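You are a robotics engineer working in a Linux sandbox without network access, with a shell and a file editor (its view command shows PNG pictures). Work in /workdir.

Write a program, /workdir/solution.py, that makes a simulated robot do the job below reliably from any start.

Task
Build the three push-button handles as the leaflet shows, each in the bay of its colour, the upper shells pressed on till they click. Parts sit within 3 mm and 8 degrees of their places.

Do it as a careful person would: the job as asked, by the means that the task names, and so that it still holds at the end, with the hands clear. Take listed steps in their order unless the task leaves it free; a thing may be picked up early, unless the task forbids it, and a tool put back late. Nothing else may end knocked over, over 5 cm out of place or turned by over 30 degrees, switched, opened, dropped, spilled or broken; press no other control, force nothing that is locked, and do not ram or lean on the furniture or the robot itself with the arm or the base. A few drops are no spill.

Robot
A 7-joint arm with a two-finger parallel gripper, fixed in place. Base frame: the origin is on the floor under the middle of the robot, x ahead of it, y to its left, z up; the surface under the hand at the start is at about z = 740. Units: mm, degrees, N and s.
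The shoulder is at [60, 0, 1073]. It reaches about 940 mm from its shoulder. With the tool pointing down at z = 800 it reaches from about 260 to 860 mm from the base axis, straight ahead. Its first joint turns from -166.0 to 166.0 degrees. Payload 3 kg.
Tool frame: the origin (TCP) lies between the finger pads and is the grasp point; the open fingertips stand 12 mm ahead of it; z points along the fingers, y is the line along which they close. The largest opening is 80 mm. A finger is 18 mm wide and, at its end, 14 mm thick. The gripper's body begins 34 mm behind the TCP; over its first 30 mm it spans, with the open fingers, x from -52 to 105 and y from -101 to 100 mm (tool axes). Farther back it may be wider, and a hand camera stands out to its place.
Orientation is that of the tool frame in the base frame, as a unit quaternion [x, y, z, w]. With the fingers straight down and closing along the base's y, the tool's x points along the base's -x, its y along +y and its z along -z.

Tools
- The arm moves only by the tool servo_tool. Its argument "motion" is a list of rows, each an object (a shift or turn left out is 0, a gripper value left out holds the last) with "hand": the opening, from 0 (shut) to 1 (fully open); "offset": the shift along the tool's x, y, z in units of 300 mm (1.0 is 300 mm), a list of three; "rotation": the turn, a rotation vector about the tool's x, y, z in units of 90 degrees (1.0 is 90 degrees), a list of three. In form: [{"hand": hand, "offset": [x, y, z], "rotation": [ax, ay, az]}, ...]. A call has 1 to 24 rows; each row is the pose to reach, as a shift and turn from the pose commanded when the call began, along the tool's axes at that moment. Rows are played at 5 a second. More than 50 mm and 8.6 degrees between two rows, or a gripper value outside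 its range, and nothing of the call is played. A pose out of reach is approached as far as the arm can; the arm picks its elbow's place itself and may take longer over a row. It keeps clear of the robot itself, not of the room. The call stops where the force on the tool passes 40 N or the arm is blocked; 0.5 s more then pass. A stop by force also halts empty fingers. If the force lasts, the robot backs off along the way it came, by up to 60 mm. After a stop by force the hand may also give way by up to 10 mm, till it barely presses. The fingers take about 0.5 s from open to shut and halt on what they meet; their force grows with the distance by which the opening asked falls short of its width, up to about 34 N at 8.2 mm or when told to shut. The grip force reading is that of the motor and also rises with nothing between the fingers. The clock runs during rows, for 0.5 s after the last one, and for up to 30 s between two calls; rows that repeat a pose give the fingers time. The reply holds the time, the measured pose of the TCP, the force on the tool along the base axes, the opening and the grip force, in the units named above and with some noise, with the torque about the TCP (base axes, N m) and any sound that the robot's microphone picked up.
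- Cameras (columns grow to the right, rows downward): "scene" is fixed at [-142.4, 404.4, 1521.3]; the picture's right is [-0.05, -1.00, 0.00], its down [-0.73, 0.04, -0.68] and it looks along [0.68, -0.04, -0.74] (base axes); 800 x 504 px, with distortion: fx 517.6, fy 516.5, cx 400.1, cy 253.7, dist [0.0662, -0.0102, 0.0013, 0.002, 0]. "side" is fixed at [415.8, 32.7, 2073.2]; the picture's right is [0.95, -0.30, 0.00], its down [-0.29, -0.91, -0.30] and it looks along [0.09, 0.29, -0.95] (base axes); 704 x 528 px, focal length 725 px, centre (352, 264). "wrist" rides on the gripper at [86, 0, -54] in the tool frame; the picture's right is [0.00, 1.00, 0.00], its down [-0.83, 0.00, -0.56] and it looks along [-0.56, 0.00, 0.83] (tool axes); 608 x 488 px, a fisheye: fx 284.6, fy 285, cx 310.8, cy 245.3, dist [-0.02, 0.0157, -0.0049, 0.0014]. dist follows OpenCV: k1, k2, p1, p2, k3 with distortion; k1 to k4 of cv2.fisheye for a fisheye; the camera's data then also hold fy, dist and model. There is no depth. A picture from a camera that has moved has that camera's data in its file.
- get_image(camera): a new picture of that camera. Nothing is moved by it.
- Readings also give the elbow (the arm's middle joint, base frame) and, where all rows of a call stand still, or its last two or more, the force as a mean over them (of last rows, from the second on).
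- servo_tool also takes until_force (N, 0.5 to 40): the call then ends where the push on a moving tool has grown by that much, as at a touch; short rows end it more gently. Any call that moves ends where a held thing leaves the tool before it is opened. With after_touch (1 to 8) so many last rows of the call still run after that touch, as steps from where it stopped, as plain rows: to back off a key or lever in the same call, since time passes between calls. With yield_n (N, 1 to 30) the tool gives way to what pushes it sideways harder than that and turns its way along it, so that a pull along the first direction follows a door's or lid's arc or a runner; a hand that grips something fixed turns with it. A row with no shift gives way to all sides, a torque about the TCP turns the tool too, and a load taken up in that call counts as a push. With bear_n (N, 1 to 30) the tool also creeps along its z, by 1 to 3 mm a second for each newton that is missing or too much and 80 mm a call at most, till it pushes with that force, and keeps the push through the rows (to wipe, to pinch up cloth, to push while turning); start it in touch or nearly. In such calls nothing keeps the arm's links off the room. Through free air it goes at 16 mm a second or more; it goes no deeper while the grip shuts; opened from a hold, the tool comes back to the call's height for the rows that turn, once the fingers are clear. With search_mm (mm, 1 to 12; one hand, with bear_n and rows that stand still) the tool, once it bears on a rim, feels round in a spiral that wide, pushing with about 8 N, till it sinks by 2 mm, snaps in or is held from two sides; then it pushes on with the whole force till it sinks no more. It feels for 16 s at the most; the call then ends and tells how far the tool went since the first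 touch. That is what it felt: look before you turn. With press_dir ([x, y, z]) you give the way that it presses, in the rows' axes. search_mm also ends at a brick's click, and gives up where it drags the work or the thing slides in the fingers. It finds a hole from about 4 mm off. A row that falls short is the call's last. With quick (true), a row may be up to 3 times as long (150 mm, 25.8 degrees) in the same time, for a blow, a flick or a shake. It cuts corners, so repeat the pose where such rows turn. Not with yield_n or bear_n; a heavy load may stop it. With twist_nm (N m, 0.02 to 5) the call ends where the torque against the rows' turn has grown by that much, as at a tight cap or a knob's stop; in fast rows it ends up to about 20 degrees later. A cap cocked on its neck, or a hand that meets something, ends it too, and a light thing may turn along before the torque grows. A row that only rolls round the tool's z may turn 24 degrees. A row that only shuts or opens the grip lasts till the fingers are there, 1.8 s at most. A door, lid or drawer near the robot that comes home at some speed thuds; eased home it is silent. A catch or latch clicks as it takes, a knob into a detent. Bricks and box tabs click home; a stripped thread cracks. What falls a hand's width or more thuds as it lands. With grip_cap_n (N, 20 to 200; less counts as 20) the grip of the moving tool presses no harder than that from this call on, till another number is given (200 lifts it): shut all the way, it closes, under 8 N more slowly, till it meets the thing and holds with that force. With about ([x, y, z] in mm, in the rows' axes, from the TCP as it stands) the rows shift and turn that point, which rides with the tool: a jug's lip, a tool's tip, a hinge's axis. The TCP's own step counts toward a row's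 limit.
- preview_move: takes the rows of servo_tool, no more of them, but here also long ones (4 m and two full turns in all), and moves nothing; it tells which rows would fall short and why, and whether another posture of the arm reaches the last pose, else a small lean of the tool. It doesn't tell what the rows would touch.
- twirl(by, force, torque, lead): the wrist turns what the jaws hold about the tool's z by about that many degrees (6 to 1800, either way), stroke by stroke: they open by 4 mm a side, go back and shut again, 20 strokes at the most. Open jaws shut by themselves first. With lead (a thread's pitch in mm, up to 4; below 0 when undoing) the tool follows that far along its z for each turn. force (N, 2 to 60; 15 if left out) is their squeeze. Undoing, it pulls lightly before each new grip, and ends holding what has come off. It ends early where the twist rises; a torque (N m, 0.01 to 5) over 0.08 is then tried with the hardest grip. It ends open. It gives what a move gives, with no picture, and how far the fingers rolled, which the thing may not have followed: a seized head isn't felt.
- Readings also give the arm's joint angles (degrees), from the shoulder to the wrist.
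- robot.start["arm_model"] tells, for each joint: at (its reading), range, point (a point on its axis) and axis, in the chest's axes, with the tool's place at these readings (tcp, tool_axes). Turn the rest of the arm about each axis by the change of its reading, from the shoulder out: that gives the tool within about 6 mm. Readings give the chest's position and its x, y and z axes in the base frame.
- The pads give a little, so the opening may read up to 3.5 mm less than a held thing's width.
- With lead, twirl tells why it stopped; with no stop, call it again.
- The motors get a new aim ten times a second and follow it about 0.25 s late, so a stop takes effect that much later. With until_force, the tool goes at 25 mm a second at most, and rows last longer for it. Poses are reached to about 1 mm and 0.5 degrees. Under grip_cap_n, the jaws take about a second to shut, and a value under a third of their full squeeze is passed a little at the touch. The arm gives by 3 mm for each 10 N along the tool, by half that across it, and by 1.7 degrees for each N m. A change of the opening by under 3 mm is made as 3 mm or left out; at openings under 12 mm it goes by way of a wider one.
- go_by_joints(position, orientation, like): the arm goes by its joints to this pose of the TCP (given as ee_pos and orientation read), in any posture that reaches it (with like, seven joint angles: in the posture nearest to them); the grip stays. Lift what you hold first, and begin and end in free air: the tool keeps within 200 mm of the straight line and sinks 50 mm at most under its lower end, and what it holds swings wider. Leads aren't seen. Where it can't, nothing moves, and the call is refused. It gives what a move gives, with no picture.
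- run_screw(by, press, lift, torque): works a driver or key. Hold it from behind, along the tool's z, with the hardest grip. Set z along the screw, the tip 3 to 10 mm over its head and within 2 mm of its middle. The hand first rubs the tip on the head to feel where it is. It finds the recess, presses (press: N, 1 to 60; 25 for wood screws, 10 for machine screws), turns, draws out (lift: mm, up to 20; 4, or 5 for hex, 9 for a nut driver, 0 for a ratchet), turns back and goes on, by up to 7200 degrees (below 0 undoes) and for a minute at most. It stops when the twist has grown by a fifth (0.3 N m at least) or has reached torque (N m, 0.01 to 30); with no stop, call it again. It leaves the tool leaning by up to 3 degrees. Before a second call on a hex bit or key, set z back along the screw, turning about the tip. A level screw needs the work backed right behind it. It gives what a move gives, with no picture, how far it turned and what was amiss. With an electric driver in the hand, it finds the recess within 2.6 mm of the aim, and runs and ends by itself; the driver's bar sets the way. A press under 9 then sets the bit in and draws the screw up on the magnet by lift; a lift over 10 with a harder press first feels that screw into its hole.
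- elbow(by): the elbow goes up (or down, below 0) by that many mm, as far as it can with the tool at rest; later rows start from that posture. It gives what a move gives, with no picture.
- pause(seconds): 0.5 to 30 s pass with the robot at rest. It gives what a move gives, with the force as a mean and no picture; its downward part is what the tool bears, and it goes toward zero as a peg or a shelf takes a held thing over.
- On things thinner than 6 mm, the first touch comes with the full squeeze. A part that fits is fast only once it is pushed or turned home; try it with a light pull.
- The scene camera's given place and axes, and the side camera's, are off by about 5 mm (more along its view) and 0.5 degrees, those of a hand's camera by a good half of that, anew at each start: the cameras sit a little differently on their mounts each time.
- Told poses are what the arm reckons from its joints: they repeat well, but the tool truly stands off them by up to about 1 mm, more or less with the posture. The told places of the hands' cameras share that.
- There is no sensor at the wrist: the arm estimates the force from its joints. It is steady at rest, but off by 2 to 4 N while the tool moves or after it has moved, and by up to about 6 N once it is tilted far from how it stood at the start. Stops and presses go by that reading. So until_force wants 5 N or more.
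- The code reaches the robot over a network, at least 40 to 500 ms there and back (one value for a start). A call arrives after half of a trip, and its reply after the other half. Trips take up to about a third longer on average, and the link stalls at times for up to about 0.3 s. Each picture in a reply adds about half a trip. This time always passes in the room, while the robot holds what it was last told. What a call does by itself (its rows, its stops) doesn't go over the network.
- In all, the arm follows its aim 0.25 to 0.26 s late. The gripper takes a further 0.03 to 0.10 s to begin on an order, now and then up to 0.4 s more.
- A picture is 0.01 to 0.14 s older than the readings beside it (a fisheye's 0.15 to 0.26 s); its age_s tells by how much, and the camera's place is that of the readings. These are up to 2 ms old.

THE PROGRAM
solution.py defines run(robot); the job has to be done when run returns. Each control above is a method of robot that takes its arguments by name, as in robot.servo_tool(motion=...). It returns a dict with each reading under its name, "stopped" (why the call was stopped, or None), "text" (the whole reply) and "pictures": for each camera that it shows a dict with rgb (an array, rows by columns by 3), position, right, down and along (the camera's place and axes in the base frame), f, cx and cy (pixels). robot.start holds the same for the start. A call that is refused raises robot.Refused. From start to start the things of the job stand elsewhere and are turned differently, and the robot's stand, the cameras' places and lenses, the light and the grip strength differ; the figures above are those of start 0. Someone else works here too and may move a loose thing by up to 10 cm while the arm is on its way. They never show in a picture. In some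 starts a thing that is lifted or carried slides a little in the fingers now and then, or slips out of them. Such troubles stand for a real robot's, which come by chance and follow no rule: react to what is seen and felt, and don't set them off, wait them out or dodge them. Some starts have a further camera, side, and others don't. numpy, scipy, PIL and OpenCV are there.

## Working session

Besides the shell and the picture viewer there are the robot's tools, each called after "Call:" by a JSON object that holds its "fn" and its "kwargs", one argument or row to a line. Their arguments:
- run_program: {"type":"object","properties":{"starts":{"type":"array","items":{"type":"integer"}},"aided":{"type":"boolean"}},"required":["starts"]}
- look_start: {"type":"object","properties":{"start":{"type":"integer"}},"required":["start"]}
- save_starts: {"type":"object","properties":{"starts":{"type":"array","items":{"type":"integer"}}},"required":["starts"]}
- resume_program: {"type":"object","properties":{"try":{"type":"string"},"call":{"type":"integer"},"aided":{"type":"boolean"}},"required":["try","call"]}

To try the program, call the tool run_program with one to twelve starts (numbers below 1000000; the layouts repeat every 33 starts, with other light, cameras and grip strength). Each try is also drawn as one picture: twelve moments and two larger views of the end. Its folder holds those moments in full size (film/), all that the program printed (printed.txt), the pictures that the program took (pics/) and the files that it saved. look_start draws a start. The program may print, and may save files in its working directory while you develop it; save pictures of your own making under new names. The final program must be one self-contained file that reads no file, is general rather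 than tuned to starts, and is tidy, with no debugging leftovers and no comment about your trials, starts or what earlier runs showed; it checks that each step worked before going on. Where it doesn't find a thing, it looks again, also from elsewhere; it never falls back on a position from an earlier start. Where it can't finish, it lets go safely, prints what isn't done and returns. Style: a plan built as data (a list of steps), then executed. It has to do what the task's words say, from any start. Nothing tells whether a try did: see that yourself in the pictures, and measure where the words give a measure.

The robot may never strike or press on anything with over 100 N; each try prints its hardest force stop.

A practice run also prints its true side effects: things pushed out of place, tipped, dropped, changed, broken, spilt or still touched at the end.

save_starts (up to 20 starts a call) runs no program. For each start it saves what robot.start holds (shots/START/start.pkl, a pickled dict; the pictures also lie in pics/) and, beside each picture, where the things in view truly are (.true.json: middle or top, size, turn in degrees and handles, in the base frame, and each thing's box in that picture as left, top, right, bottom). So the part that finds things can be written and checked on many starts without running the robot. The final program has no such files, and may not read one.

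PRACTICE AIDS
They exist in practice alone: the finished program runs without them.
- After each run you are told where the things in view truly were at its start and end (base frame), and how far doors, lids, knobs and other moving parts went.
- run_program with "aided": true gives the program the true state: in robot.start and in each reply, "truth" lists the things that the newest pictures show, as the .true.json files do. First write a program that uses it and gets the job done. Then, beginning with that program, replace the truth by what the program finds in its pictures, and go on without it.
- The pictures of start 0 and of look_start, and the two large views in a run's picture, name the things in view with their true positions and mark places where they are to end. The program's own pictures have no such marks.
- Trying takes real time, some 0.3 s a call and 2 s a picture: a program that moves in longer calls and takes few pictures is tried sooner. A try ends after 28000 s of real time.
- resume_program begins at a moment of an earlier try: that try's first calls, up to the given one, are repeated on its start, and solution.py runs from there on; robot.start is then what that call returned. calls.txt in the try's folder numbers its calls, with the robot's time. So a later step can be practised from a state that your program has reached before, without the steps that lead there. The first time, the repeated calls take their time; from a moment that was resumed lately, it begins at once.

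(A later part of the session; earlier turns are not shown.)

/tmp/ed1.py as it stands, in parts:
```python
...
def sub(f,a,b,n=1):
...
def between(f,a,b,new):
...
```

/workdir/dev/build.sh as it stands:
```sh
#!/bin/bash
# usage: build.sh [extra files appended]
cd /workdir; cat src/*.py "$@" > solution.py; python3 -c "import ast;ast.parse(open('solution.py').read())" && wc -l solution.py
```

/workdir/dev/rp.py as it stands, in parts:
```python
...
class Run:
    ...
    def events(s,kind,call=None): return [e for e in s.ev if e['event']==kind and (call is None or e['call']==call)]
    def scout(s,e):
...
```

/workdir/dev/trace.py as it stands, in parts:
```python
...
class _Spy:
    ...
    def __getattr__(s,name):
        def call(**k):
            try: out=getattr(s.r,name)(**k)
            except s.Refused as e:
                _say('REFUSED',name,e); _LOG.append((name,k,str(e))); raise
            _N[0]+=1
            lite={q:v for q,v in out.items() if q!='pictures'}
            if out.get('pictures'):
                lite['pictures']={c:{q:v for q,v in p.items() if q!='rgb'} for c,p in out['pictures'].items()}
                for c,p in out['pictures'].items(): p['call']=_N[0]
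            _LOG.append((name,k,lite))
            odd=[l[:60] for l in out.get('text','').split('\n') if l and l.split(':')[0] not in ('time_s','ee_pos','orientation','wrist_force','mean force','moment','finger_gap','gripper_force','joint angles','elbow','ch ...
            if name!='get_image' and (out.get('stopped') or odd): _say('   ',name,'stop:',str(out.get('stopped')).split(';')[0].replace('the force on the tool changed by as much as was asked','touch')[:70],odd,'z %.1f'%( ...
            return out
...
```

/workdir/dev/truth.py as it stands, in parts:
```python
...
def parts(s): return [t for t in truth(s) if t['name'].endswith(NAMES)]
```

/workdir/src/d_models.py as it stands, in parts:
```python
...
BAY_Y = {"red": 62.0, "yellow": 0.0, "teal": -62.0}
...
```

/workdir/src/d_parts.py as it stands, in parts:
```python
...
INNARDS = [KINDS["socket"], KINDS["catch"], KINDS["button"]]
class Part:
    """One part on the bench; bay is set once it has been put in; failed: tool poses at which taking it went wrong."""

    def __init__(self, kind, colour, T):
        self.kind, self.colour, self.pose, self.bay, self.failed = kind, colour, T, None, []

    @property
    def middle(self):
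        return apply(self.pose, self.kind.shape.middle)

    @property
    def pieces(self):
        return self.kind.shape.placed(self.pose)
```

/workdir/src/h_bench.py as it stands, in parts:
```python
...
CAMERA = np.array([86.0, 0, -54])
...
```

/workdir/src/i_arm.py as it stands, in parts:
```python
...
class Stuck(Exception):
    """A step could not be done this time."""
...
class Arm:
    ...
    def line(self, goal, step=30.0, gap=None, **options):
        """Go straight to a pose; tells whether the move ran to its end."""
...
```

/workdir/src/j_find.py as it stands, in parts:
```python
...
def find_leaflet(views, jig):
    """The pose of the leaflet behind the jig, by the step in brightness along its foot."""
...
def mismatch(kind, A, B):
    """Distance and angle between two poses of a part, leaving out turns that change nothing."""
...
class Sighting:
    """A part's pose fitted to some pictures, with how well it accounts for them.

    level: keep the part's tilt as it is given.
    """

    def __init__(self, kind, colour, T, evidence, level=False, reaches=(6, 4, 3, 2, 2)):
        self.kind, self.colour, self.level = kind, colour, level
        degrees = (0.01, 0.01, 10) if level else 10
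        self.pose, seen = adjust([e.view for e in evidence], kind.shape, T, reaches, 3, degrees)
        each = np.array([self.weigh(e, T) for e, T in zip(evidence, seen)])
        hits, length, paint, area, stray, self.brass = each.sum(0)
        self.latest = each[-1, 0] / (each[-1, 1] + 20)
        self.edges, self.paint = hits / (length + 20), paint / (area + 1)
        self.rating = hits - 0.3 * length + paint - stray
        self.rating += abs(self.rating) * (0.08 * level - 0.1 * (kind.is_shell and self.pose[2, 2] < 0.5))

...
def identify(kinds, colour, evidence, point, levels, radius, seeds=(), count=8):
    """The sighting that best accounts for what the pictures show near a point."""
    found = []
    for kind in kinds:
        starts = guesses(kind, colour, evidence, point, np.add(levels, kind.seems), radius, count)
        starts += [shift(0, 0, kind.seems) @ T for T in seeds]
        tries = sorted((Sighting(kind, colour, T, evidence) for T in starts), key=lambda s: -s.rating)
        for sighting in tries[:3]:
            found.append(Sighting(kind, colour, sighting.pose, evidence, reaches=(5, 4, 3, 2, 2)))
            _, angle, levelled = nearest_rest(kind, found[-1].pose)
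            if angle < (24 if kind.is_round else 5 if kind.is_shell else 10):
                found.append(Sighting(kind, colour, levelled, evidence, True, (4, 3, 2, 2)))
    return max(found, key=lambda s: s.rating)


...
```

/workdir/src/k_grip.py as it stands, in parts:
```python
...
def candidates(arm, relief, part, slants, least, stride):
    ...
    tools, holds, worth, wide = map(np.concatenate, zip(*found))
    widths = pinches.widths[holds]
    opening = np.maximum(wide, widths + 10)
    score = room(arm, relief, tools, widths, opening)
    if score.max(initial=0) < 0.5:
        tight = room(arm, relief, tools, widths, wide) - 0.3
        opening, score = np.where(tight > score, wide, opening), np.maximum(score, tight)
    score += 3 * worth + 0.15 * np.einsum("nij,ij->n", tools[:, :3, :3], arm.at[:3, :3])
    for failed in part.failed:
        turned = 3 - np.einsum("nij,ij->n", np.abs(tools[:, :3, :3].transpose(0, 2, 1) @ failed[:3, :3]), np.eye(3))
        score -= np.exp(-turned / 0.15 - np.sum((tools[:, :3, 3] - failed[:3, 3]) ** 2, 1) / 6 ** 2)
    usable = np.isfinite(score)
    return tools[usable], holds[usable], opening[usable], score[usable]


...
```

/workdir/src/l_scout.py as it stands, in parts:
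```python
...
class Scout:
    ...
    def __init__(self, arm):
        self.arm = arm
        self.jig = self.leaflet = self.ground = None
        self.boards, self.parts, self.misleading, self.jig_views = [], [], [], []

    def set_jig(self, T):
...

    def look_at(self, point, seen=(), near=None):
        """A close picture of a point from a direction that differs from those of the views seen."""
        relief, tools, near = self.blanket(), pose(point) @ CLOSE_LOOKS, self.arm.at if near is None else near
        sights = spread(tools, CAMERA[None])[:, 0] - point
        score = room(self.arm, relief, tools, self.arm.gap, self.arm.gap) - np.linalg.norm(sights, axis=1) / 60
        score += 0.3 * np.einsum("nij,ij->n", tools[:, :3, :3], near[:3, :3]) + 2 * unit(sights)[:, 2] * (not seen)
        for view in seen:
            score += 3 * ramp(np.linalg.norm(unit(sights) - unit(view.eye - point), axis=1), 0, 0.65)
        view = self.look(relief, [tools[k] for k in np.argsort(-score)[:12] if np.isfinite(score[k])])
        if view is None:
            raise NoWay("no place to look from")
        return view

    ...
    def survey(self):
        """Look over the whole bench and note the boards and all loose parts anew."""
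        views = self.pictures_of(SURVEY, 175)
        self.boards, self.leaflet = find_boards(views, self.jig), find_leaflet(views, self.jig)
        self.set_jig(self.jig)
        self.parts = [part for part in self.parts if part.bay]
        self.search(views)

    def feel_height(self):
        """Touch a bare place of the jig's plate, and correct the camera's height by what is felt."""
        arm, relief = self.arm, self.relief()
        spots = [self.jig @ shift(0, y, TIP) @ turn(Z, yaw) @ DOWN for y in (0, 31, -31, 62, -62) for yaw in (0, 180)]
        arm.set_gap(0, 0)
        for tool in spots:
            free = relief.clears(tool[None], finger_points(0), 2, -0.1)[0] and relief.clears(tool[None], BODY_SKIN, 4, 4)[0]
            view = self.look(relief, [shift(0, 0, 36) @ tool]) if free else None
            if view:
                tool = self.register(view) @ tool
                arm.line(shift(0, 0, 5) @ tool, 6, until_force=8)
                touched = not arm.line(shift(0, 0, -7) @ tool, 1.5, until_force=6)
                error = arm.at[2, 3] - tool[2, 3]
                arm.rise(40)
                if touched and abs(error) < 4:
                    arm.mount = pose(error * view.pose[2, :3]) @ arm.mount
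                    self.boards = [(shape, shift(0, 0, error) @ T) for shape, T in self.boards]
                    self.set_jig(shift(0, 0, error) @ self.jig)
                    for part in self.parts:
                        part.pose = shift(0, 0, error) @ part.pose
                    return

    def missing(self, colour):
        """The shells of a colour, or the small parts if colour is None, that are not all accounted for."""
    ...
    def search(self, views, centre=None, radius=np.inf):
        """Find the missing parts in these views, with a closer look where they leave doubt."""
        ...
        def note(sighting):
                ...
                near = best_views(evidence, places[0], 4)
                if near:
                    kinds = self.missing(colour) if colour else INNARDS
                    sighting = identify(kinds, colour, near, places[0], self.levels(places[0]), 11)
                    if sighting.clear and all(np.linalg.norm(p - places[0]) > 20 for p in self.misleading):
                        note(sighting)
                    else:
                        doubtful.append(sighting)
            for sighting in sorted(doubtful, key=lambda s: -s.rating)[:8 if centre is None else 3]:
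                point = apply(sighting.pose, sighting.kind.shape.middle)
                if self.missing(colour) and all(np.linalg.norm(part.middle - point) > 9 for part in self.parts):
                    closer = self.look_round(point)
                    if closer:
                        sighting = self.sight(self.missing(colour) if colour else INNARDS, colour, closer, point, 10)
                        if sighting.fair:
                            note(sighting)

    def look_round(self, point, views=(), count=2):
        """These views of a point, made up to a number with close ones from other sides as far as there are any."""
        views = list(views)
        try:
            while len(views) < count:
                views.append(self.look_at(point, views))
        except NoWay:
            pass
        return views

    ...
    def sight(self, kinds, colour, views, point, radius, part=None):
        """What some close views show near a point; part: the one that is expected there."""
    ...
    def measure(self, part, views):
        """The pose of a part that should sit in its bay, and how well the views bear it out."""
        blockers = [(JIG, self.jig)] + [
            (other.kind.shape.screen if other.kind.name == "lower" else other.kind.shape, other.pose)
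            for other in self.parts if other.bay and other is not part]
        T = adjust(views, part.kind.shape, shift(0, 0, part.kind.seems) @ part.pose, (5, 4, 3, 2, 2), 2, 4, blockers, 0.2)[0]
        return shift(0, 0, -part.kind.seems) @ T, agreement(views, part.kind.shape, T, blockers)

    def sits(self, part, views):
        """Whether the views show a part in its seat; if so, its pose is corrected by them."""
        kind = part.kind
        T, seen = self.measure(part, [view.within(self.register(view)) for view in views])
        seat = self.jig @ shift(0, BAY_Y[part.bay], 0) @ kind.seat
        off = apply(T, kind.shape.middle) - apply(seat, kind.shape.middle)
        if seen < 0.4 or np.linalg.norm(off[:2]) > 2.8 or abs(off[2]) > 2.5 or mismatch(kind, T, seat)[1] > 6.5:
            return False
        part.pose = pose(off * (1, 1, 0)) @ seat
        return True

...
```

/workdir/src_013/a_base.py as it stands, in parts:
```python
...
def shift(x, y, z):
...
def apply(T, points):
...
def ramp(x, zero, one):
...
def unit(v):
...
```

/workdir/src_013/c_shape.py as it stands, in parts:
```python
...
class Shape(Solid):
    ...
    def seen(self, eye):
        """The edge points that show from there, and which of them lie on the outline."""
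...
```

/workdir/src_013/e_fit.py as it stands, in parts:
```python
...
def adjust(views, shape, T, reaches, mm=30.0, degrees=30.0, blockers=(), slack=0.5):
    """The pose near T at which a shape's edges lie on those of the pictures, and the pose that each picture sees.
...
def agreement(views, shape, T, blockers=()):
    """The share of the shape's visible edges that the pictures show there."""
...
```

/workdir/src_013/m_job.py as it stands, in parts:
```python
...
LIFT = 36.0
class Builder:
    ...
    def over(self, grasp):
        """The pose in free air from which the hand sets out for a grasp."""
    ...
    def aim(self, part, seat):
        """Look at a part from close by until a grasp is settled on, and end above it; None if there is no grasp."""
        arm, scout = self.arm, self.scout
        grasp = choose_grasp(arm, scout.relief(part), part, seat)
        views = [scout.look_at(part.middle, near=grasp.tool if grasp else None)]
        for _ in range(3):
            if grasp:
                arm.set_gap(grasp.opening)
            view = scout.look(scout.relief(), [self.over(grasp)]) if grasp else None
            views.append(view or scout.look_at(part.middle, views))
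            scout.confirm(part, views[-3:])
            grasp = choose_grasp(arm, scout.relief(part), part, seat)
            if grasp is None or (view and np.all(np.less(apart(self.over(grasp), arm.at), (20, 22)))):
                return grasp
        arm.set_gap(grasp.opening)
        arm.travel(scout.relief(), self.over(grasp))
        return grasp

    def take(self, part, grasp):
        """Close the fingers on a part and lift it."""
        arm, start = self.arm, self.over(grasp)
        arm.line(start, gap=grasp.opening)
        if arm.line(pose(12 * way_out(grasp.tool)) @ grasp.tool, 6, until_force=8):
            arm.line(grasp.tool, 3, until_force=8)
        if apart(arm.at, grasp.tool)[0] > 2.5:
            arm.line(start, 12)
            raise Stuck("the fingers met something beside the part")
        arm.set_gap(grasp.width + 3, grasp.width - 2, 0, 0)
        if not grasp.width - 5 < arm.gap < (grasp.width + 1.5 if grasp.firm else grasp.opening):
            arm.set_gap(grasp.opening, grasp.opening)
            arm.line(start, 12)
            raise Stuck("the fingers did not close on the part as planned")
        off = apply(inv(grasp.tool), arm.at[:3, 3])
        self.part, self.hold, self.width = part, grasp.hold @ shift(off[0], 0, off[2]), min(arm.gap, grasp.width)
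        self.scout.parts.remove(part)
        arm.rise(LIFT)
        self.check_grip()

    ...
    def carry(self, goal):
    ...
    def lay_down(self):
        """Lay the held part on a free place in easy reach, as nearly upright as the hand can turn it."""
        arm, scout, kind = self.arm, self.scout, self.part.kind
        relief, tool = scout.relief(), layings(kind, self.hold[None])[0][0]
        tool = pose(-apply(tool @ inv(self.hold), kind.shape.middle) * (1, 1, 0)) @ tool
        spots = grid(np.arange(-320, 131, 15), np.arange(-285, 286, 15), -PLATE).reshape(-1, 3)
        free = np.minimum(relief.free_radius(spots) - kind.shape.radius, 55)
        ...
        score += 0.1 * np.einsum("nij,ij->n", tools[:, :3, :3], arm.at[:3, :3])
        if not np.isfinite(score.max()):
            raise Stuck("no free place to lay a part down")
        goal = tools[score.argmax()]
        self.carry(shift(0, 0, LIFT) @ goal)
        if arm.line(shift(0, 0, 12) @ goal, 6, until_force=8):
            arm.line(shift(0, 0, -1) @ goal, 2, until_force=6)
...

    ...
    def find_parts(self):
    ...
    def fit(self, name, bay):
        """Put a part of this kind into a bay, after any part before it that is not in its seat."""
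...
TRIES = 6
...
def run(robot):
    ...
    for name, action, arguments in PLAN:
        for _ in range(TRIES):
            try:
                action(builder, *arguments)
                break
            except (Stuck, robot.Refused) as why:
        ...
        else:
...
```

```bash
cd /workdir; cat > /tmp/e.py <<'E'
exec(open('/tmp/ed1.py').read())
f='j_find.py'
sub(f,'''    level: keep the part's tilt as it is given.
''','''    level: the part lies flat on a top, so keep its tilt and, nearly, its height as they are given.
''')
sub(f,'''        degrees = (0.01, 0.01, 10) if level else 10
        self.pose, seen = adjust([e.view for e in evidence], kind.shape, T, reaches, 3, degrees)
''','''        mm, degrees = ((3, 3, 0.7), (0.01, 0.01, 10)) if level else (3, 10)
        self.pose, seen = adjust([e.view for e in evidence], kind.shape, T, reaches, mm, degrees)
''')
sub(f,'''                found.append(Sighting(kind, colour, levelled, evidence, True, (4, 3, 2, 2)))
''','''                drop = min(np.add(levels, kind.seems) - apply(levelled, kind.shape.corners)[:, 2].min(), key=abs)
                levelled = shift(0, 0, drop * (abs(drop) < 4)) @ levelled
                found.append(Sighting(kind, colour, levelled, evidence, True, (5, 4, 3, 2, 2)))
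''')
f='l_scout.py'
sub(f,'''    def look_at(self, point, seen=(), near=None):
        """A close picture of a point from a direction that differs from those of the views seen."""''',
'''    def look_at(self, point, eyes=(), near=None):
        """A close picture of a point from a direction unlike those of these eyes; near: a pose to keep the hand like."""''')
sub(f,'''+ 2 * unit(sights)[:, 2] * (not seen)
        for view in seen:
            score += 3 * ramp(np.linalg.norm(unit(sights) - unit(view.eye - point), axis=1), 0, 0.65)''',
'''+ 2 * unit(sights)[:, 2] * (len(eyes) < 2)
        for eye in eyes:
            score += 3 * ramp(np.linalg.norm(unit(sights) - unit(eye - point), axis=1), 0, 0.65)''')
sub(f,'views.append(self.look_at(point, views))','views.append(self.look_at(point, [view.eye for view in views]))')
sub(f,"self.boards, self.parts, self.misleading, self.jig_views = [], [], [], []","self.boards, self.parts, self.misleading = [], [], []")
sub(f,'''        self.parts = [part for part in self.parts if part.bay]
        self.search(views)
''','''        self.parts = [part for part in self.parts if part.bay]
        for y in BAY_Y.values():
            views += self.look_round(apply(self.jig, (0, y, 10)), count=1)
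        self.search(views)
''')
sub(f,'''                arm.line(shift(0, 0, 5) @ tool, 6, until_force=8)
                touched = not arm.line(shift(0, 0, -7) @ tool, 1.5, until_force=6)
''','''                touched = (not arm.line(shift(0, 0, 5) @ tool, 6, until_force=8)
                           or not arm.line(shift(0, 0, -7) @ tool, 1.5, until_force=6))
''')
sub(f,'''                    self.set_jig(shift(0, 0, error) @ self.jig)
''','''                    self.leaflet = shift(0, 0, error) @ self.leaflet
                    self.set_jig(shift(0, 0, error) @ self.jig)
''')
between(f,'            for sighting in sorted(doubtful','    def look_round','''            reserve = []
            for sighting in sorted(doubtful, key=lambda s: -s.rating)[:8 if centre is None else 3]:
                closer = self.look_round(sighting.middle) if self.missing(colour) and self.is_new(sighting) else []
                if closer:
                    sighting = self.sight(self.missing(colour) if colour else INNARDS, colour, closer, sighting.middle, 10)
                    if sighting.fair and sighting.edges > 0.52:
                        note(sighting)
                    elif sighting.fair:
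                        reserve.append(sighting)
            for sighting in sorted(reserve, key=lambda s: -s.rating):
                if sighting.kind in self.missing(colour) and self.is_new(sighting):
                    note(sighting)

    def is_new(self, sighting):
        return all(np.linalg.norm(part.middle - sighting.middle) > 9 for part in self.parts)

''')
sub('j_find.py','''    @property
    def true_pose(self):''','''    @property
    def middle(self):
        return apply(self.pose, self.kind.shape.middle)

    @property
    def true_pose(self):''')
between(f,'        T = adjust(views, part.kind.shape, shift(0, 0, part.kind.seems)','    def sits','''        fits = [adjust(views, part.kind.shape, shift(0, 0, z) @ part.pose, (5, 4, 3, 2, 2), 2, 4, blockers, 0.2)[0]
                for z in (0, 2)]
        return max(((T, agreement(views, part.kind.shape, T, blockers)) for T in fits), key=lambda fit: fit[1])

''')
sub(f,'''        if seen < 0.4 or np.linalg.norm(off[:2]) > 2.8 or abs(off[2]) > 2.5 or''','''        proud = 2.0 if kind.name == "upper" else 0.0
        if seen < 0.38 or np.linalg.norm(off[:2]) > 2.8 or not -2.8 < off[2] < 2.5 + proud or''')
sub(f,'''        if seen < 0.38 or np.linalg.norm(off[:2]) > 2.8 or not -2.8 < off[2] < 2.5 + proud or mismatch(kind, T, seat)[1] > 6.5:
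''','''        in_place = np.linalg.norm(off[:2]) < 2.8 and -2.8 < off[2] < 2.5 + proud and mismatch(kind, T, seat)[1] < 6.5
        if seen < 0.38 or not in_place:
''')
f='m_job.py'
sub(f,'''        views = [scout.look_at(part.middle, near=grasp.tool if grasp else None)]
''','''        eyes, near = ([apply(self.over(grasp), CAMERA)], grasp.tool) if grasp else ([], None)
        views = [scout.look_at(part.middle, eyes, near)]
''')
sub(f,'views.append(view or scout.look_at(part.middle, views))','views.append(view or scout.look_at(part.middle, [view.eye for view in views]))')
sub(f,'''        arm, start = self.arm, self.over(grasp)
''','''        arm, start = self.arm, self.over(grasp)
        part.failed.append(grasp.tool)
''')
sub('d_parts.py','failed: tool poses at which taking it went wrong','tried: the tool poses at which it has been gripped')
sub('d_parts.py','self.bay, self.failed =','self.bay, self.tried =')
sub(f,'part.failed.append','part.tried.append')
sub('k_grip.py','''    for failed in part.failed:
        turned = 3 - np.einsum("nij,ij->n", np.abs(tools[:, :3, :3].transpose(0, 2, 1) @ failed[:3, :3]), np.eye(3))
        score -= np.exp(-turned / 0.15 - np.sum((tools[:, :3, 3] - failed[:3, 3]) ** 2, 1) / 6 ** 2)
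''','''    for tried in part.tried:
        turned = 3 - np.abs(np.einsum("nij,ij->nj", tools[:, :3, :3], tried[:3, :3])).sum(1)
        score -= np.exp(-turned / 0.15 - np.sum((tools[:, :3, 3] - tried[:3, 3]) ** 2, 1) / 6 ** 2)
''')
sub(f,'''        if not np.isfinite(score.max()):
            raise Stuck("no free place to lay a part down")
        goal = tools[score.argmax()]
        self.carry(shift(0, 0, LIFT) @ goal)
''','''        for goal in tools[[k for k in np.argsort(-score)[:60:5] if np.isfinite(score[k])]]:
            try:
                self.carry(shift(0, 0, LIFT) @ goal)
                break
            except NoWay:
                pass
        else:
            raise Stuck("no free place to lay a part down")
''')
sub(f,'''        for _ in range(TRIES):
            try:
                action(builder, *arguments)
''','''        for attempt in range(TRIES):
            try:
                if attempt in (2, 4) and builder.scout.parts:
                    builder.find_parts()
                action(builder, *arguments)
''')
E
python3 /tmp/e.py; sed -i 's/for r,/for r,/' dev/trace.py
python3 - <<'E'
s=open('/workdir/dev/trace.py').read()
s=s.replace("not l.startswith(('joints allow','stopped','truth'))","not l.startswith(('joints allow','stopped','truth','hardest'))")
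open('/workdir/dev/trace.py','w').write(s)
E
grep -n "hardest" runs/013_start3/trace.txt | head -2 | cut -c1-250
cat > dev/t34.py <<'E'
# offline search on the survey pictures of a run
from rp import *
from truth import *
NM={'lower':'lower shell','upper':'upper shell','socket':'shaft socket','catch':'white catch','button':'push button'}
for n in sys.argv[1:]:
    r=Run(n); e=r.events('identify')[0]; sc=r.scout(e); V=[r.view(c,e) for c in r.calls[7:] if c<=e['call']]
    sc.leaflet=find_leaflet(V,sc.jig); sc.set_jig(sc.jig); sc.look_round=lambda p,*a,**k:(print('   close look',p.round()),[])[1]
    t=time.time(); sc.search(V); print(n,len(sc.parts),time.time()-t)
    for q in parts(r.number):
        d=[np.linalg.norm(p.middle-q['centre']) for p in sc.parts if q['name'].endswith(NM[p.kind.name])]
        if not d or min(d)>5: print('  missed',q['name'],q['centre'])
E
export OMP_NUM_THREADS=1 OPENBLAS_NUM_THREADS=1; python3 dev/t34.py 013_start7 013_start0
```

```text
58:[156]     servo_tool stop: stopped in row 6: the arm was blocked (forearm on something outside) ['the forearm leant on something, up to 42 N', 'hardest press of base, trunk or arm so far: 42 N'] z 19.4 F [-0.1, 1.1, -2.1] gap 33.3
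59:[157]     servo_tool stop: None ['hardest press of base, trunk or arm so far: 42 N'] z 19.5 F [-0.2, 1.3, -2.0] gap 46.0
   close look [494. 540. 756.]
   close look [479. 990. 760.]
   close look [897. 502. 752.]
   close look [440. 923. 758.]
   close look [422. 818. 749.]
   close look [431. 866. 755.]
   close look [576. 597. 747.]
   close look [553. 623. 755.]
013_start7 14 37.85513997077942
  missed metal shaft socket [493.0, 541.0, 756.0]
013_start0 15 20.801711559295654
```

```bash
cd /workdir; dev/build.sh dev/trace.py
```

```text
2259 solution.py
```

Call:
{"fn": "run_program", "kwargs": {
  "starts": [3,7,22,26,12,25],
  "aided": true
}}

```text
start 3: the program crashed; ended at 1518 s after 859 calls; force stops 0; side effects: none; picture: runs/014_start3/film.png
truly, at the start (base frame, mm): red lower shell middle [474.0, 282.0, 747.0], turned -20.0 degrees; metal shaft socket middle [837.0, 344.0, 748.0], turned 142.0 degrees; white catch middle [800.0, 183.0, 758.0], turned 143.0 degrees; black push button middle [789.0, 250.0, 759.0], turned 99.0 degrees; yellow lower shell middle [451.0, 650.0, 753.0], turned -40.0 degrees; metal shaft socket middle [748.0, 195.0, 757.0], turned -77.0 degrees; white catch middle [755.0, 66.0, 748.0], turned 53.0 degrees; black push button middle [660.0, 238.0, 750.0], turned -69.0 degrees; teal lower shell middle [599.0, 583.0, 747.0], turned 59.0 degrees; metal shaft socket middle [912.0, 236.0, 748.0], turned -142.0 degrees; white catch middle [564.0, 305.0, 749.0], turned 102.0 degrees; black push button middle [568.0, 238.0, 750.0], turned 112.0 degrees; red upper shell middle [339.0, 422.0, 755.0], turned -46.0 degrees; yellow upper shell middle [471.0, 553.0, 758.0], turned -36.0 degrees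; teal upper shell middle [700.0, 421.0, 749.0], turned -141.0 degrees; silver top cap middle [262.0, 636.0, 763.0], turned -45.0 degrees
truly, at the end (base frame, mm): red lower shell middle [534.0, 446.0, 755.0], turned -45.0 degrees; metal shaft socket middle [562.0, 385.0, 763.0], turned -45.0 degrees; white catch middle [539.0, 451.0, 760.0], turned -45.0 degrees; black push button middle [541.0, 452.0, 772.0], turned 143.0 degrees; yellow lower shell middle [579.0, 402.0, 755.0], turned -45.0 degrees; metal shaft socket middle [518.0, 429.0, 763.0], turned -45.0 degrees; white catch middle [755.0, 66.0, 748.0], turned 53.0 degrees; black push button middle [660.0, 238.0, 750.0], turned -69.0 degrees; teal lower shell middle [622.0, 358.0, 755.0], turned -45.0 degrees; metal shaft socket middle [916.0, 235.0, 748.0], turned -94.0 degrees; white catch middle [583.0, 407.0, 760.0], turned -45.0 degrees; black push button middle [585.0, 409.0, 772.0], turned 138.0 degrees; red upper shell middle [339.0, 422.0, 755.0], turned -46.0 degrees; yellow upper shell middle [471.0, 553.0, 758.0], turned -36.0 degrees; teal upper shell middle [700.0, 421.0, 749.0], turned -141.0 degrees; button board middle [760.0, 211.0, 749.0], turned -43.0 degrees
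fit the socket in the teal bay: the fingers did not close on the part as planned
fit the socket in the teal bay: there is no way to take the part
fit the socket in the teal bay: there is no way to take the part
fit the socket in the teal bay: there is no way to take the part
fit the socket in the teal bay: there is no way to take the part
fit the socket in the teal bay: there is no way to take the part
gave up: fit the socket in the teal bay
fit the catch in the teal bay: there is no way to take the part
fit the catch in the teal bay: there is no way to take the part
fit the catch in the teal bay: there is no way to take the part
fit the catch in the teal bay: there is no way to take the part
fit the catch in the teal bay: there is no way to take the part
fit the catch in the teal bay: there is no way to take the part
gave up: fit the catch in the teal bay
fit the button in the teal bay: there is no way to take the part
fit the button in the teal bay: there is no way to take the part
fit the button in the teal bay: there is no way to take the part
Traceback (most recent call last):
  File "solution.py", line 2246, in go
    try: return action(*a)
                ~~~~~~^^^^
  File "solution.py", line 2069, in fit
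    self.fit(earlier, bay)
    ~~~~~~~~^^^^^^^^^^^^^^
  File "solution.py", line 2069, in fit
    self.fit(earlier, bay)
    ~~~~~~~~^^^^^^^^^^^^^^
  File "solution.py", line 2083, in fit
    self.make_room(part)
    ~~~~~~~~~~~~~~^^^^^^
  File "solution.py", line 2021, in make_room
    raise Stuck("there is no way to take the part")
<run_path>.Stuck: there is no way to take the part

During handling of the above exception, another exception occurred:

Traceback (most recent call last):
  File "solution.py", line 2255, in run
    try: _run(_Spy(robot))
         ~~~~^^^^^^^^^^^^^
  File "solution.py", line 2159, in run
    action(builder, *arguments)
    ~~~~~~^^^^^^^^^^^^^^^^^^^^^
  File "solution.py", line 2249, in go
    if len(_N)>16: raise RuntimeError('too many')
                   ^^^^^^^^^^^^^^^^^^^^^^^^^^^^^^
RuntimeError: too many

start 7: the program ran to its end; ended at 1060 s after 729 calls; force stops 0; side effects: none; picture: runs/014_start7/film.png
truly, at the start (base frame, mm): red lower shell middle [326.0, 684.0, 756.0], turned 131.0 degrees; metal shaft socket middle [720.0, 242.0, 748.0], turned 117.0 degrees; white catch middle [493.0, 468.0, 757.0], turned -156.0 degrees; black push button middle [298.0, 532.0, 750.0], turned 179.0 degrees; yellow lower shell middle [260.0, 726.0, 756.0], turned 152.0 degrees; metal shaft socket middle [493.0, 541.0, 756.0], turned -30.0 degrees; white catch middle [804.0, 474.0, 749.0], turned -136.0 degrees; black push button middle [511.0, 386.0, 749.0], turned 132.0 degrees; teal lower shell middle [397.0, 442.0, 747.0], turned 80.0 degrees; metal shaft socket middle [742.0, 313.0, 748.0], turned 31.0 degrees; white catch middle [583.0, 454.0, 751.0], turned 24.0 degrees; black push button middle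 [450.0, 396.0, 750.0], turned -43.0 degrees; red upper shell middle [624.0, 600.0, 749.0], turned -61.0 degrees; yellow upper shell middle [544.0, 681.0, 749.0], turned -96.0 degrees; teal upper shell middle [190.0, 471.0, 749.0], turned -152.0 degrees
truly, at the end (base frame, mm): red lower shell middle [465.0, 587.0, 755.0], turned -45.0 degrees; metal shaft socket middle [535.0, 482.0, 763.0], turned -45.0 degrees; white catch middle [469.0, 591.0, 760.0], turned -45.0 degrees; black push button middle [559.0, 506.0, 772.0], turned -166.0 degrees; yellow lower shell middle [508.0, 543.0, 755.0], turned -45.0 degrees; metal shaft socket middle [491.0, 526.0, 763.0], turned -45.0 degrees; white catch middle [556.0, 504.0, 760.0], turned -45.0 degrees; black push button middle [471.0, 593.0, 772.0], turned -146.0 degrees; teal lower shell middle [552.0, 500.0, 755.0], turned -45.0 degrees; metal shaft socket middle [448.0, 570.0, 763.0], turned -46.0 degrees; white catch middle [512.0, 547.0, 760.0], turned -45.0 degrees; black push button middle [514.0, 549.0, 772.0], turned 1.0 degrees; red upper shell middle [462.0, 585.0, 769.0], turned -45.0 degrees; yellow upper shell middle [506.0, 541.0, 769.0], turned -45.0 degrees; teal upper shell middle [550.0, 497.0, 769.0], turned -45.0 degrees; button board middle [665.0, 396.0, 749.0], turned -45.0 degrees
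fit the lower in the yellow bay: the part slipped out of the fingers
the red handle is done
the yellow handle is done
the teal handle is done

start 22: the program ran to its end; ended at 1109 s after 744 calls; force stops 0; side effects: none; picture: runs/014_start22/film.png
truly, at the start (base frame, mm): red lower shell middle [359.0, 373.0, 747.0], turned 35.0 degrees; metal shaft socket middle [635.0, 378.0, 752.0], turned -176.0 degrees; white catch middle [752.0, 387.0, 749.0], turned 177.0 degrees; black push button middle [808.0, 377.0, 750.0], turned 36.0 degrees; yellow lower shell middle [615.0, 485.0, 747.0], turned -145.0 degrees; metal shaft socket middle [859.0, 320.0, 748.0], turned 110.0 degrees; white catch middle [665.0, 527.0, 749.0], turned 0.0 degrees; black push button middle [463.0, 364.0, 750.0], turned 83.0 degrees; teal lower shell middle [277.0, 622.0, 756.0], turned 140.0 degrees; metal shaft socket middle [504.0, 432.0, 764.0], turned -119.0 degrees; white catch middle [766.0, 330.0, 749.0], turned -117.0 degrees; black push button middle [580.0, 127.0, 758.0], turned -175.0 degrees; red upper shell middle [242.0, 392.0, 749.0], turned -120.0 degrees; yellow upper shell middle [502.0, 577.0, 756.0], turned 161.0 degrees; teal upper shell middle [466.0, 777.0, 749.0], turned -80.0 degrees; button board middle [608.0, 190.0, 749.0], turned -45.0 degrees
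truly, at the end (base frame, mm): red lower shell middle [500.0, 481.0, 755.0], turned -45.0 degrees; metal shaft socket middle [526.0, 421.0, 763.0], turned -44.0 degrees; white catch middle [548.0, 442.0, 760.0], turned -45.0 degrees; black push button middle [549.0, 444.0, 772.0], turned 48.0 degrees; yellow lower shell middle [543.0, 438.0, 755.0], turned -45.0 degrees; metal shaft socket middle [570.0, 378.0, 763.0], turned -44.0 degrees; white catch middle [504.0, 485.0, 760.0], turned -45.0 degrees; black push button middle [506.0, 487.0, 772.0], turned -85.0 degrees; teal lower shell middle [587.0, 394.0, 755.0], turned -45.0 degrees; metal shaft socket middle [484.0, 464.0, 763.0], turned -45.0 degrees; white catch middle [591.0, 398.0, 760.0], turned -45.0 degrees; black push button middle [593.0, 400.0, 772.0], turned 34.0 degrees; red upper shell middle [498.0, 479.0, 769.0], turned -45.0 degrees; yellow upper shell middle [541.0, 435.0, 769.0], turned -45.0 degrees; teal upper shell middle [585.0, 391.0, 769.0], turned -45.0 degrees; shell board middle [387.0, 610.0, 744.0], turned -46.0 degrees
the red handle is done
the yellow handle is done
the teal handle is done

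start 26: the program ran to its end; ended at 3016 s after 1572 calls; force stops 0; side effects: none; picture: runs/014_start26/film.png
truly, at the start (base frame, mm): red lower shell middle [374.0, 566.0, 756.0], turned -24.0 degrees; metal shaft socket middle [812.0, 230.0, 755.0], turned 58.0 degrees; white catch middle [892.0, 246.0, 749.0], turned 176.0 degrees; black push button middle [524.0, 307.0, 749.0], turned 134.0 degrees; yellow lower shell middle [653.0, 476.0, 747.0], turned 158.0 degrees; metal shaft socket middle [798.0, 364.0, 753.0], turned 4.0 degrees; white catch middle [664.0, 157.0, 748.0], turned 63.0 degrees; black push button middle [472.0, 286.0, 750.0], turned -156.0 degrees; teal lower shell middle [534.0, 249.0, 747.0], turned -15.0 degrees; metal shaft socket middle [661.0, 390.0, 760.0], turned -50.0 degrees; white catch middle [692.0, 424.0, 749.0], turned 133.0 degrees; black push button middle [685.0, 107.0, 750.0], turned 168.0 degrees; red upper shell middle [465.0, 383.0, 751.0], turned 80.0 degrees; yellow upper shell middle [535.0, 629.0, 758.0], turned 85.0 degrees; teal upper shell middle [506.0, 738.0, 752.0], turned -54.0 degrees; button board middle [735.0, 262.0, 749.0], turned -44.0 degrees
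truly, at the end (base frame, mm): red lower shell middle [535.0, 446.0, 755.0], turned -45.0 degrees; metal shaft socket middle [562.0, 386.0, 763.0], turned -44.0 degrees; white catch middle [627.0, 362.0, 760.0], turned -44.0 degrees; black push button middle [541.0, 452.0, 772.0], turned -169.0 degrees; yellow lower shell middle [579.0, 402.0, 755.0], turned -45.0 degrees; metal shaft socket middle [518.0, 429.0, 763.0], turned -45.0 degrees; white catch middle [583.0, 406.0, 760.0], turned -46.0 degrees; black push button middle [585.0, 408.0, 772.0], turned -147.0 degrees; teal lower shell middle [623.0, 358.0, 755.0], turned -45.0 degrees; metal shaft socket middle [606.0, 341.0, 763.0], turned 99.0 degrees; white catch middle [539.0, 450.0, 760.0], turned -45.0 degrees; black push button middle [628.0, 364.0, 772.0], turned -173.0 degrees; red upper shell middle [533.0, 444.0, 769.0], turned -45.0 degrees; yellow upper shell middle [577.0, 400.0, 769.0], turned -45.0 degrees; teal upper shell middle [620.0, 355.0, 770.0], turned -45.0 degrees; button board middle [735.0, 262.0, 749.0], turned -44.0 degrees
fit the socket in the teal bay: the part is not to be seen
check the yellow bay: the part is not where it was expected
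put on and press the teal upper shell: the part is not where it was expected
put on and press the teal upper shell: the part is not to be seen
put on and press the teal upper shell: the part is not to be seen
put on and press the teal upper shell: the part is not to be seen
put on and press the teal upper shell: the part is not to be seen
put on and press the teal upper shell: the part is not to be seen
gave up: put on and press the teal upper shell
the red handle is done
the yellow handle is done
the teal handle is NOT done

start 12: the program ran to its end; ended at 1051 s after 675 calls; force stops 1, the hardest at 40 N; side effects: none; picture: runs/014_start12/film.png
truly, at the start (base frame, mm): red lower shell middle [568.0, 64.0, 752.0], turned 0.0 degrees; metal shaft socket middle [601.0, -195.0, 757.0], turned -97.0 degrees; white catch middle [802.0, 71.0, 749.0], turned -155.0 degrees; black push button middle [534.0, -31.0, 750.0], turned -60.0 degrees; yellow lower shell middle [758.0, -30.0, 747.0], turned 164.0 degrees; metal shaft socket middle [537.0, -196.0, 748.0], turned 97.0 degrees; white catch middle [558.0, -116.0, 758.0], turned -68.0 degrees; black push button middle [657.0, -4.0, 758.0], turned -107.0 degrees; teal lower shell middle [505.0, 333.0, 747.0], turned 0.0 degrees; metal shaft socket middle [805.0, -190.0, 748.0], turned 176.0 degrees; white catch middle [700.0, 18.0, 757.0], turned 178.0 degrees; black push button middle [662.0, -115.0, 759.0], turned -74.0 degrees; red upper shell middle [738.0, 197.0, 758.0], turned 115.0 degrees; yellow upper shell middle [497.0, 107.0, 749.0], turned -147.0 degrees; teal upper shell middle [722.0, 265.0, 758.0], turned -97.0 degrees; button board middle [664.0, -177.0, 749.0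], turned -90.0 degrees
truly, at the end (base frame, mm): red lower shell middle [644.0, 87.0, 755.0], turned -90.0 degrees; metal shaft socket middle [620.0, 25.0, 763.0], turned -90.0 degrees; white catch middle [650.0, 25.0, 760.0], turned -90.0 degrees; black push button middle [653.0, 86.0, 772.0], turned 125.0 degrees; yellow lower shell middle [644.0, 25.0, 755.0], turned -90.0 degrees; metal shaft socket middle [621.0, -37.0, 763.0], turned 178.0 degrees; white catch middle [650.0, 86.0, 760.0], turned -91.0 degrees; black push button middle [652.0, -37.0, 772.0], turned 27.0 degrees; teal lower shell middle [644.0, -37.0, 755.0], turned -90.0 degrees; metal shaft socket middle [620.0, 87.0, 763.0], turned -91.0 degrees; white catch middle [650.0, -37.0, 760.0], turned -90.0 degrees; black push button middle [653.0, 25.0, 772.0], turned -76.0 degrees; red upper shell middle [640.0, 87.0, 769.0], turned -91.0 degrees; yellow upper shell middle [640.0, 25.0, 769.0], turned -90.0 degrees; teal upper shell middle [640.0, -37.0, 769.0], turned -90.0 degrees; button board middle [664.0, -177.0, 749.0], turned -90.0 degrees
fit the lower in the yellow bay: the part is not where it was expected
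the red handle is done
the yellow handle is done
the teal handle is done

start 25: the program crashed; ended at 2573 s after 1557 calls; force stops 0; side effects: none; picture: runs/014_start25/film.png
truly, at the start (base frame, mm): red lower shell middle [852.0, 141.0, 747.0], turned 74.0 degrees; metal shaft socket middle [628.0, -287.0, 757.0], turned -174.0 degrees; white catch middle [641.0, -104.0, 757.0], turned -75.0 degrees; black push button middle [448.0, -376.0, 750.0], turned 77.0 degrees; yellow lower shell middle [596.0, 194.0, 747.0], turned 89.0 degrees; metal shaft socket middle [641.0, -203.0, 756.0], turned 31.0 degrees; white catch middle [518.0, -183.0, 749.0], turned 172.0 degrees; black push button middle [528.0, 0.0, 750.0], turned 157.0 degrees; teal lower shell middle [748.0, -140.0, 747.0], turned 67.0 degrees; metal shaft socket middle [594.0, -226.0, 755.0], turned -6.0 degrees; white catch middle [543.0, -480.0, 749.0], turned 94.0 degrees; black push button middle [705.0, -487.0, 750.0], turned 8.0 degrees; red upper shell middle [671.0, 23.0, 758.0], turned 69.0 degrees; yellow upper shell middle [534.0, 109.0, 757.0], turned 61.0 degrees; teal upper shell middle [573.0, -72.0, 753.0], turned 5.0 degrees; button board middle [604.0, -338.0, 749.0], turned -95.0 degrees
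truly, at the end (base frame, mm): red lower shell middle [643.0, -63.0, 755.0], turned -90.0 degrees; metal shaft socket middle [619.0, -63.0, 763.0], turned -90.0 degrees; white catch middle [425.0, -290.0, 749.0], turned -90.0 degrees; black push button middle [448.0, -376.0, 750.0], turned 77.0 degrees; yellow lower shell middle [596.0, 194.0, 747.0], turned 89.0 degrees; metal shaft socket middle [364.0, -350.0, 748.0], turned 30.0 degrees; white catch middle [518.0, -183.0, 749.0], turned 172.0 degrees; black push button middle [441.0, -214.0, 750.0], turned 146.0 degrees; teal lower shell middle [644.0, -187.0, 755.0], turned -90.0 degrees; metal shaft socket middle [470.0, -94.0, 748.0], turned 161.0 degrees; white catch middle [543.0, -480.0, 749.0], turned 94.0 degrees; black push button middle [705.0, -487.0, 750.0], turned 8.0 degrees; red upper shell middle [671.0, 23.0, 758.0], turned 69.0 degrees; yellow upper shell middle [440.0, 161.0, 749.0], turned 60.0 degrees; teal upper shell middle [440.0, 25.0, 749.0], turned 1.0 degrees; slim runner middle [650.0, 265.0, 771.0], turned -90.0 degrees
clear the jig: parts still lie on the jig
clear the jig: parts still lie on the jig
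clear the jig: parts still lie on the jig
fit the lower in the red bay: no free way for the hand
fit the lower in the yellow bay: there is no way to take the part
fit the lower in the yellow bay: there is no way to take the part
fit the lower in the yellow bay: there is no way to take the part
fit the lower in the yellow bay: there is no way to take the part
fit the lower in the yellow bay: there is no way to take the part
fit the lower in the yellow bay: there is no way to take the part
gave up: fit the lower in the yellow bay
fit the socket in the red bay: the part slipped out of the fingers
fit the socket in the yellow bay: there is no way to take the part
fit the socket in the yellow bay: there is no way to take the part
fit the socket in the yellow bay: there is no way to take the part
fit the socket in the yellow bay: there is no way to take the part
Traceback (most recent call last):
  File "solution.py", line 2246, in go
    try: return action(*a)
                ~~~~~~^^^^
  File "solution.py", line 2069, in fit
    self.fit(earlier, bay)
    ~~~~~~~~^^^^^^^^^^^^^^
  File "solution.py", line 2083, in fit
    self.make_room(part)
    ~~~~~~~~~~~~~~^^^^^^
  File "solution.py", line 2021, in make_room
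    raise Stuck("there is no way to take the part")
<run_path>.Stuck: there is no way to take the part

During handling of the above exception, another exception occurred:

Traceback (most recent call last):
  File "solution.py", line 2255, in run
    try: _run(_Spy(robot))
         ~~~~^^^^^^^^^^^^^
  File "solution.py", line 2159, in run
    action(builder, *arguments)
    ~~~~~~^^^^^^^^^^^^^^^^^^^^^
  File "solution.py", line 2249, in go
    if len(_N)>16: raise RuntimeError('too many')
                   ^^^^^^^^^^^^^^^^^^^^^^^^^^^^^^
RuntimeError: too many
```

```bash
cd /workdir; ls -l --time-style=full-iso runs/014_*/trace.txt | awk '{print $7,$9}'; tail -qn1 runs/014_*/trace.txt; sed -n '/socket in the teal/,$p' runs/014_start3/trace.txt | head -40 | cut -c1-220
```

```text
04:01:02.185519223 runs/014_start12/trace.txt
04:02:48.669514441 runs/014_start22/trace.txt
04:27:05.985448994 runs/014_start25/trace.txt
04:29:39.973442079 runs/014_start26/trace.txt
04:09:46.041495697 runs/014_start3/trace.txt
04:01:45.065517297 runs/014_start7/trace.txt
[675] end t=1051 cpu 152
[744] end t=1109 cpu 193
[1557] end t=2572 cpu 811
[1572] end t=3015 cpu 604
[859] end t=1518 cpu 400
[729] end t=1060 cpu 165
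[265] ===== fit the socket in the teal bay t=389
[265] choose_grasp socket direct False firm False w 36 open 40 lean 36 roll -6 yaw -9 tip [ 0.  -1.5  2.6] (0.7s)
[274] identify CLEAR None socket mid [911.6 235.6 746.6] r 762 e 0.68/0.57 p 0.94 b 0  yaw -52.3 tilt 5.9 views [268, 274] (0.3s)
[274] choose_grasp socket direct False firm False w 36 open 46 lean 40 roll 3 yaw 3 tip [-0.    3.09 -5.24] (0.9s)
[280] STUCK the fingers did not close on the part as planned
[281] ===== fit the socket in the teal bay t=416
[281] choose_grasp socket direct False firm False w 36 open 46 lean 40 roll 3 yaw 3 tip [-0.    3.09 -5.24] (0.8s)
[288] identify CLEAR None socket mid [915.6 234.6 746.8] r 794 e 0.70/0.64 p 0.98 b 0  yaw -4.5 tilt 5.9 views [284, 288] (0.3s)
[288] choose_grasp NONE (2.4s)
[288] STUCK there is no way to take the part
[343] identify CLEAR red upper mid [339.4 421.9 754.3] r 1666 e 0.69/0.60 p 1.00 b 0  yaw 43.4 tilt 11.8 views [295, 292, 298] (0.4s)
[343] identify CLEAR yellow upper mid [471.1 553.  757.7] r 2892 e 0.78/0.71 p 0.93 b 0  yaw 54.0 tilt 0.0 views [325, 322, 316, 328] (0.7s)
[343] identify CLEAR teal upper mid [700.2 421.  748.7] r 2908 e 0.81/0.83 p 0.90 b 0  yaw -51.0 tilt 0.0 views [343, 331, 337, 328] (0.6s)
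[343] identify POOR None socket mid [916.  234.5 746.6] r 276 e 0.38/0.28 p 0.52 b 0  yaw -3.5 tilt 5.9 views [334, 331, 310, 304] (1.3s)
[343] identify CLEAR None catch mid [799.4 182.5 758.7] r 572 e 0.54/0.43 p 0.80 b -5  yaw -127.3 tilt 0.0 views [307, 310, 334, 304] (1.1s)
[343] identify CLEAR None catch mid [563.5 304.5 749.6] r 528 e 0.55/0.39 p 0.66 b 81  yaw -168.0 tilt 0.0 views [313, 310, 316, 307] (1.2s)
[343] identify fair None button mid [567.5 238.4 750. ] r 132 e 0.54/0.30 p 0.22 b 0  yaw 0.9 tilt 0.0 views [310, 313, 301, 307] (1.1s)
[343] identify CLEAR None catch mid [754.5  66.1 748.6] r 558 e 0.57/0.51 p 0.93 b 28  yaw -135.3 tilt 90.0 views [307, 304, 301] (1.7s)
[343] identify CLEAR None button mid [659.4 237.8 749.7] r 275 e 0.51/0.39 p 0.70 b 0  yaw 150.9 tilt 0.0 views [310, 307, 313, 301] (1.6s)
[343] identify CLEAR None button mid [788.8 249.7 759.7] r 287 e 0.54/0.45 p 0.66 b 0  yaw -137.8 tilt 146.8 views [334, 331, 307, 310] (1.7s)
[343] identify POOR None catch mid [564.2 436.2 759. ] r -305 e 0.09/0.14 p -0.11 b -89  yaw -52.7 tilt 0.0 views [337, 340, 313, 325] (2.8s)
[343] identify POOR None socket mid [1048.5  348.7  756.9] r -34 e 0.23/0.17 p -0.29 b 0  yaw 45.6 tilt 45.1 views [334, 331] (0.8s)
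[343] identify POOR None button mid [573.  385.4 758. ] r -191 e 0.20/0.15 p -0.95 b 0  yaw 142.7 tilt 71.2 views [340, 343, 337, 313] (2.5s)
[343] identify POOR None button mid [333.1 394.  749.7] r -24 e 0.17/0.16 p -0.53 b 0  yaw -53.3 tilt 107.0 views [295, 292, 298] (1.3s)
[343] identify POOR None socket mid [1023.8  301.   754.8] r -54 e 0.17/0.15 p -0.28 b 0  yaw 32.2 tilt 39.3 views [334, 331] (0.8s)
[343] identify POOR None socket mid [994.  276.2 755.6] r -57 e 0.20/0.14 p -0.30 b 0  yaw -165.1 tilt 38.9 views [334, 331] (0.8s)
[343] identify POOR None socket mid [525.8 813.5 758.8] r -51 e 0.29/0.21 p -0.37 b 0  yaw 43.2 tilt 41.3 views [322, 325] (0.8s)
[343] identify POOR None socket mid [504.7 791.4 756.7] r -63 e 0.22/0.08 p -0.30 b 0  yaw 56.1 tilt 45.3 views [322, 325] (0.8s)
[343] identify POOR None button mid [356.7 415.5 749.6] r -43 e 0.20/0.19 p -0.46 b 0  yaw -60.6 tilt 96.8 views [316, 295, 292, 298] (1.7s)
[343] identify POOR None socket mid [970.4 246.4 757.1] r -63 e 0.16/0.09 p -0.30 b 0  yaw 22.9 tilt 49.3 views [334, 331] (0.9s)
[343] identify POOR None button mid [468.9 519.9 759.5] r -140 e 0.13/0.06 p -0.86 b 0  yaw 113.9 tilt 72.3 views [337, 325, 316, 322] (2.2s)
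[351] identify CLEAR None socket mid [915.9 234.7 746.9] r 505 e 0.60/0.44 p 0.87 b 0  yaw -4.5 tilt 5.9 views [346, 351] (0.7s)
[357] identify CLEAR None button mid [567.9 238.4 749.8] r 399 e 0.70/0.57 p 0.59 b 0  yaw -158.7 tilt 0.0 views [354, 357] (0.9s)
[357] search known 15 missing [] (38.5s)
[357] ===== fit the socket in the teal bay t=547
[357] choose_grasp NONE (2.4s)
[367] identify CLEAR None socket mid [915.9 234.6 747. ] r 508 e 0.63/0.47 p 0.88 b 0  yaw -4.4 tilt 5.9 views [362, 367] (0.2s)
[367] choose_grasp NONE (0.9s)
[367] STUCK there is no way to take the part
[367] ===== fit the socket in the teal bay t=571
```

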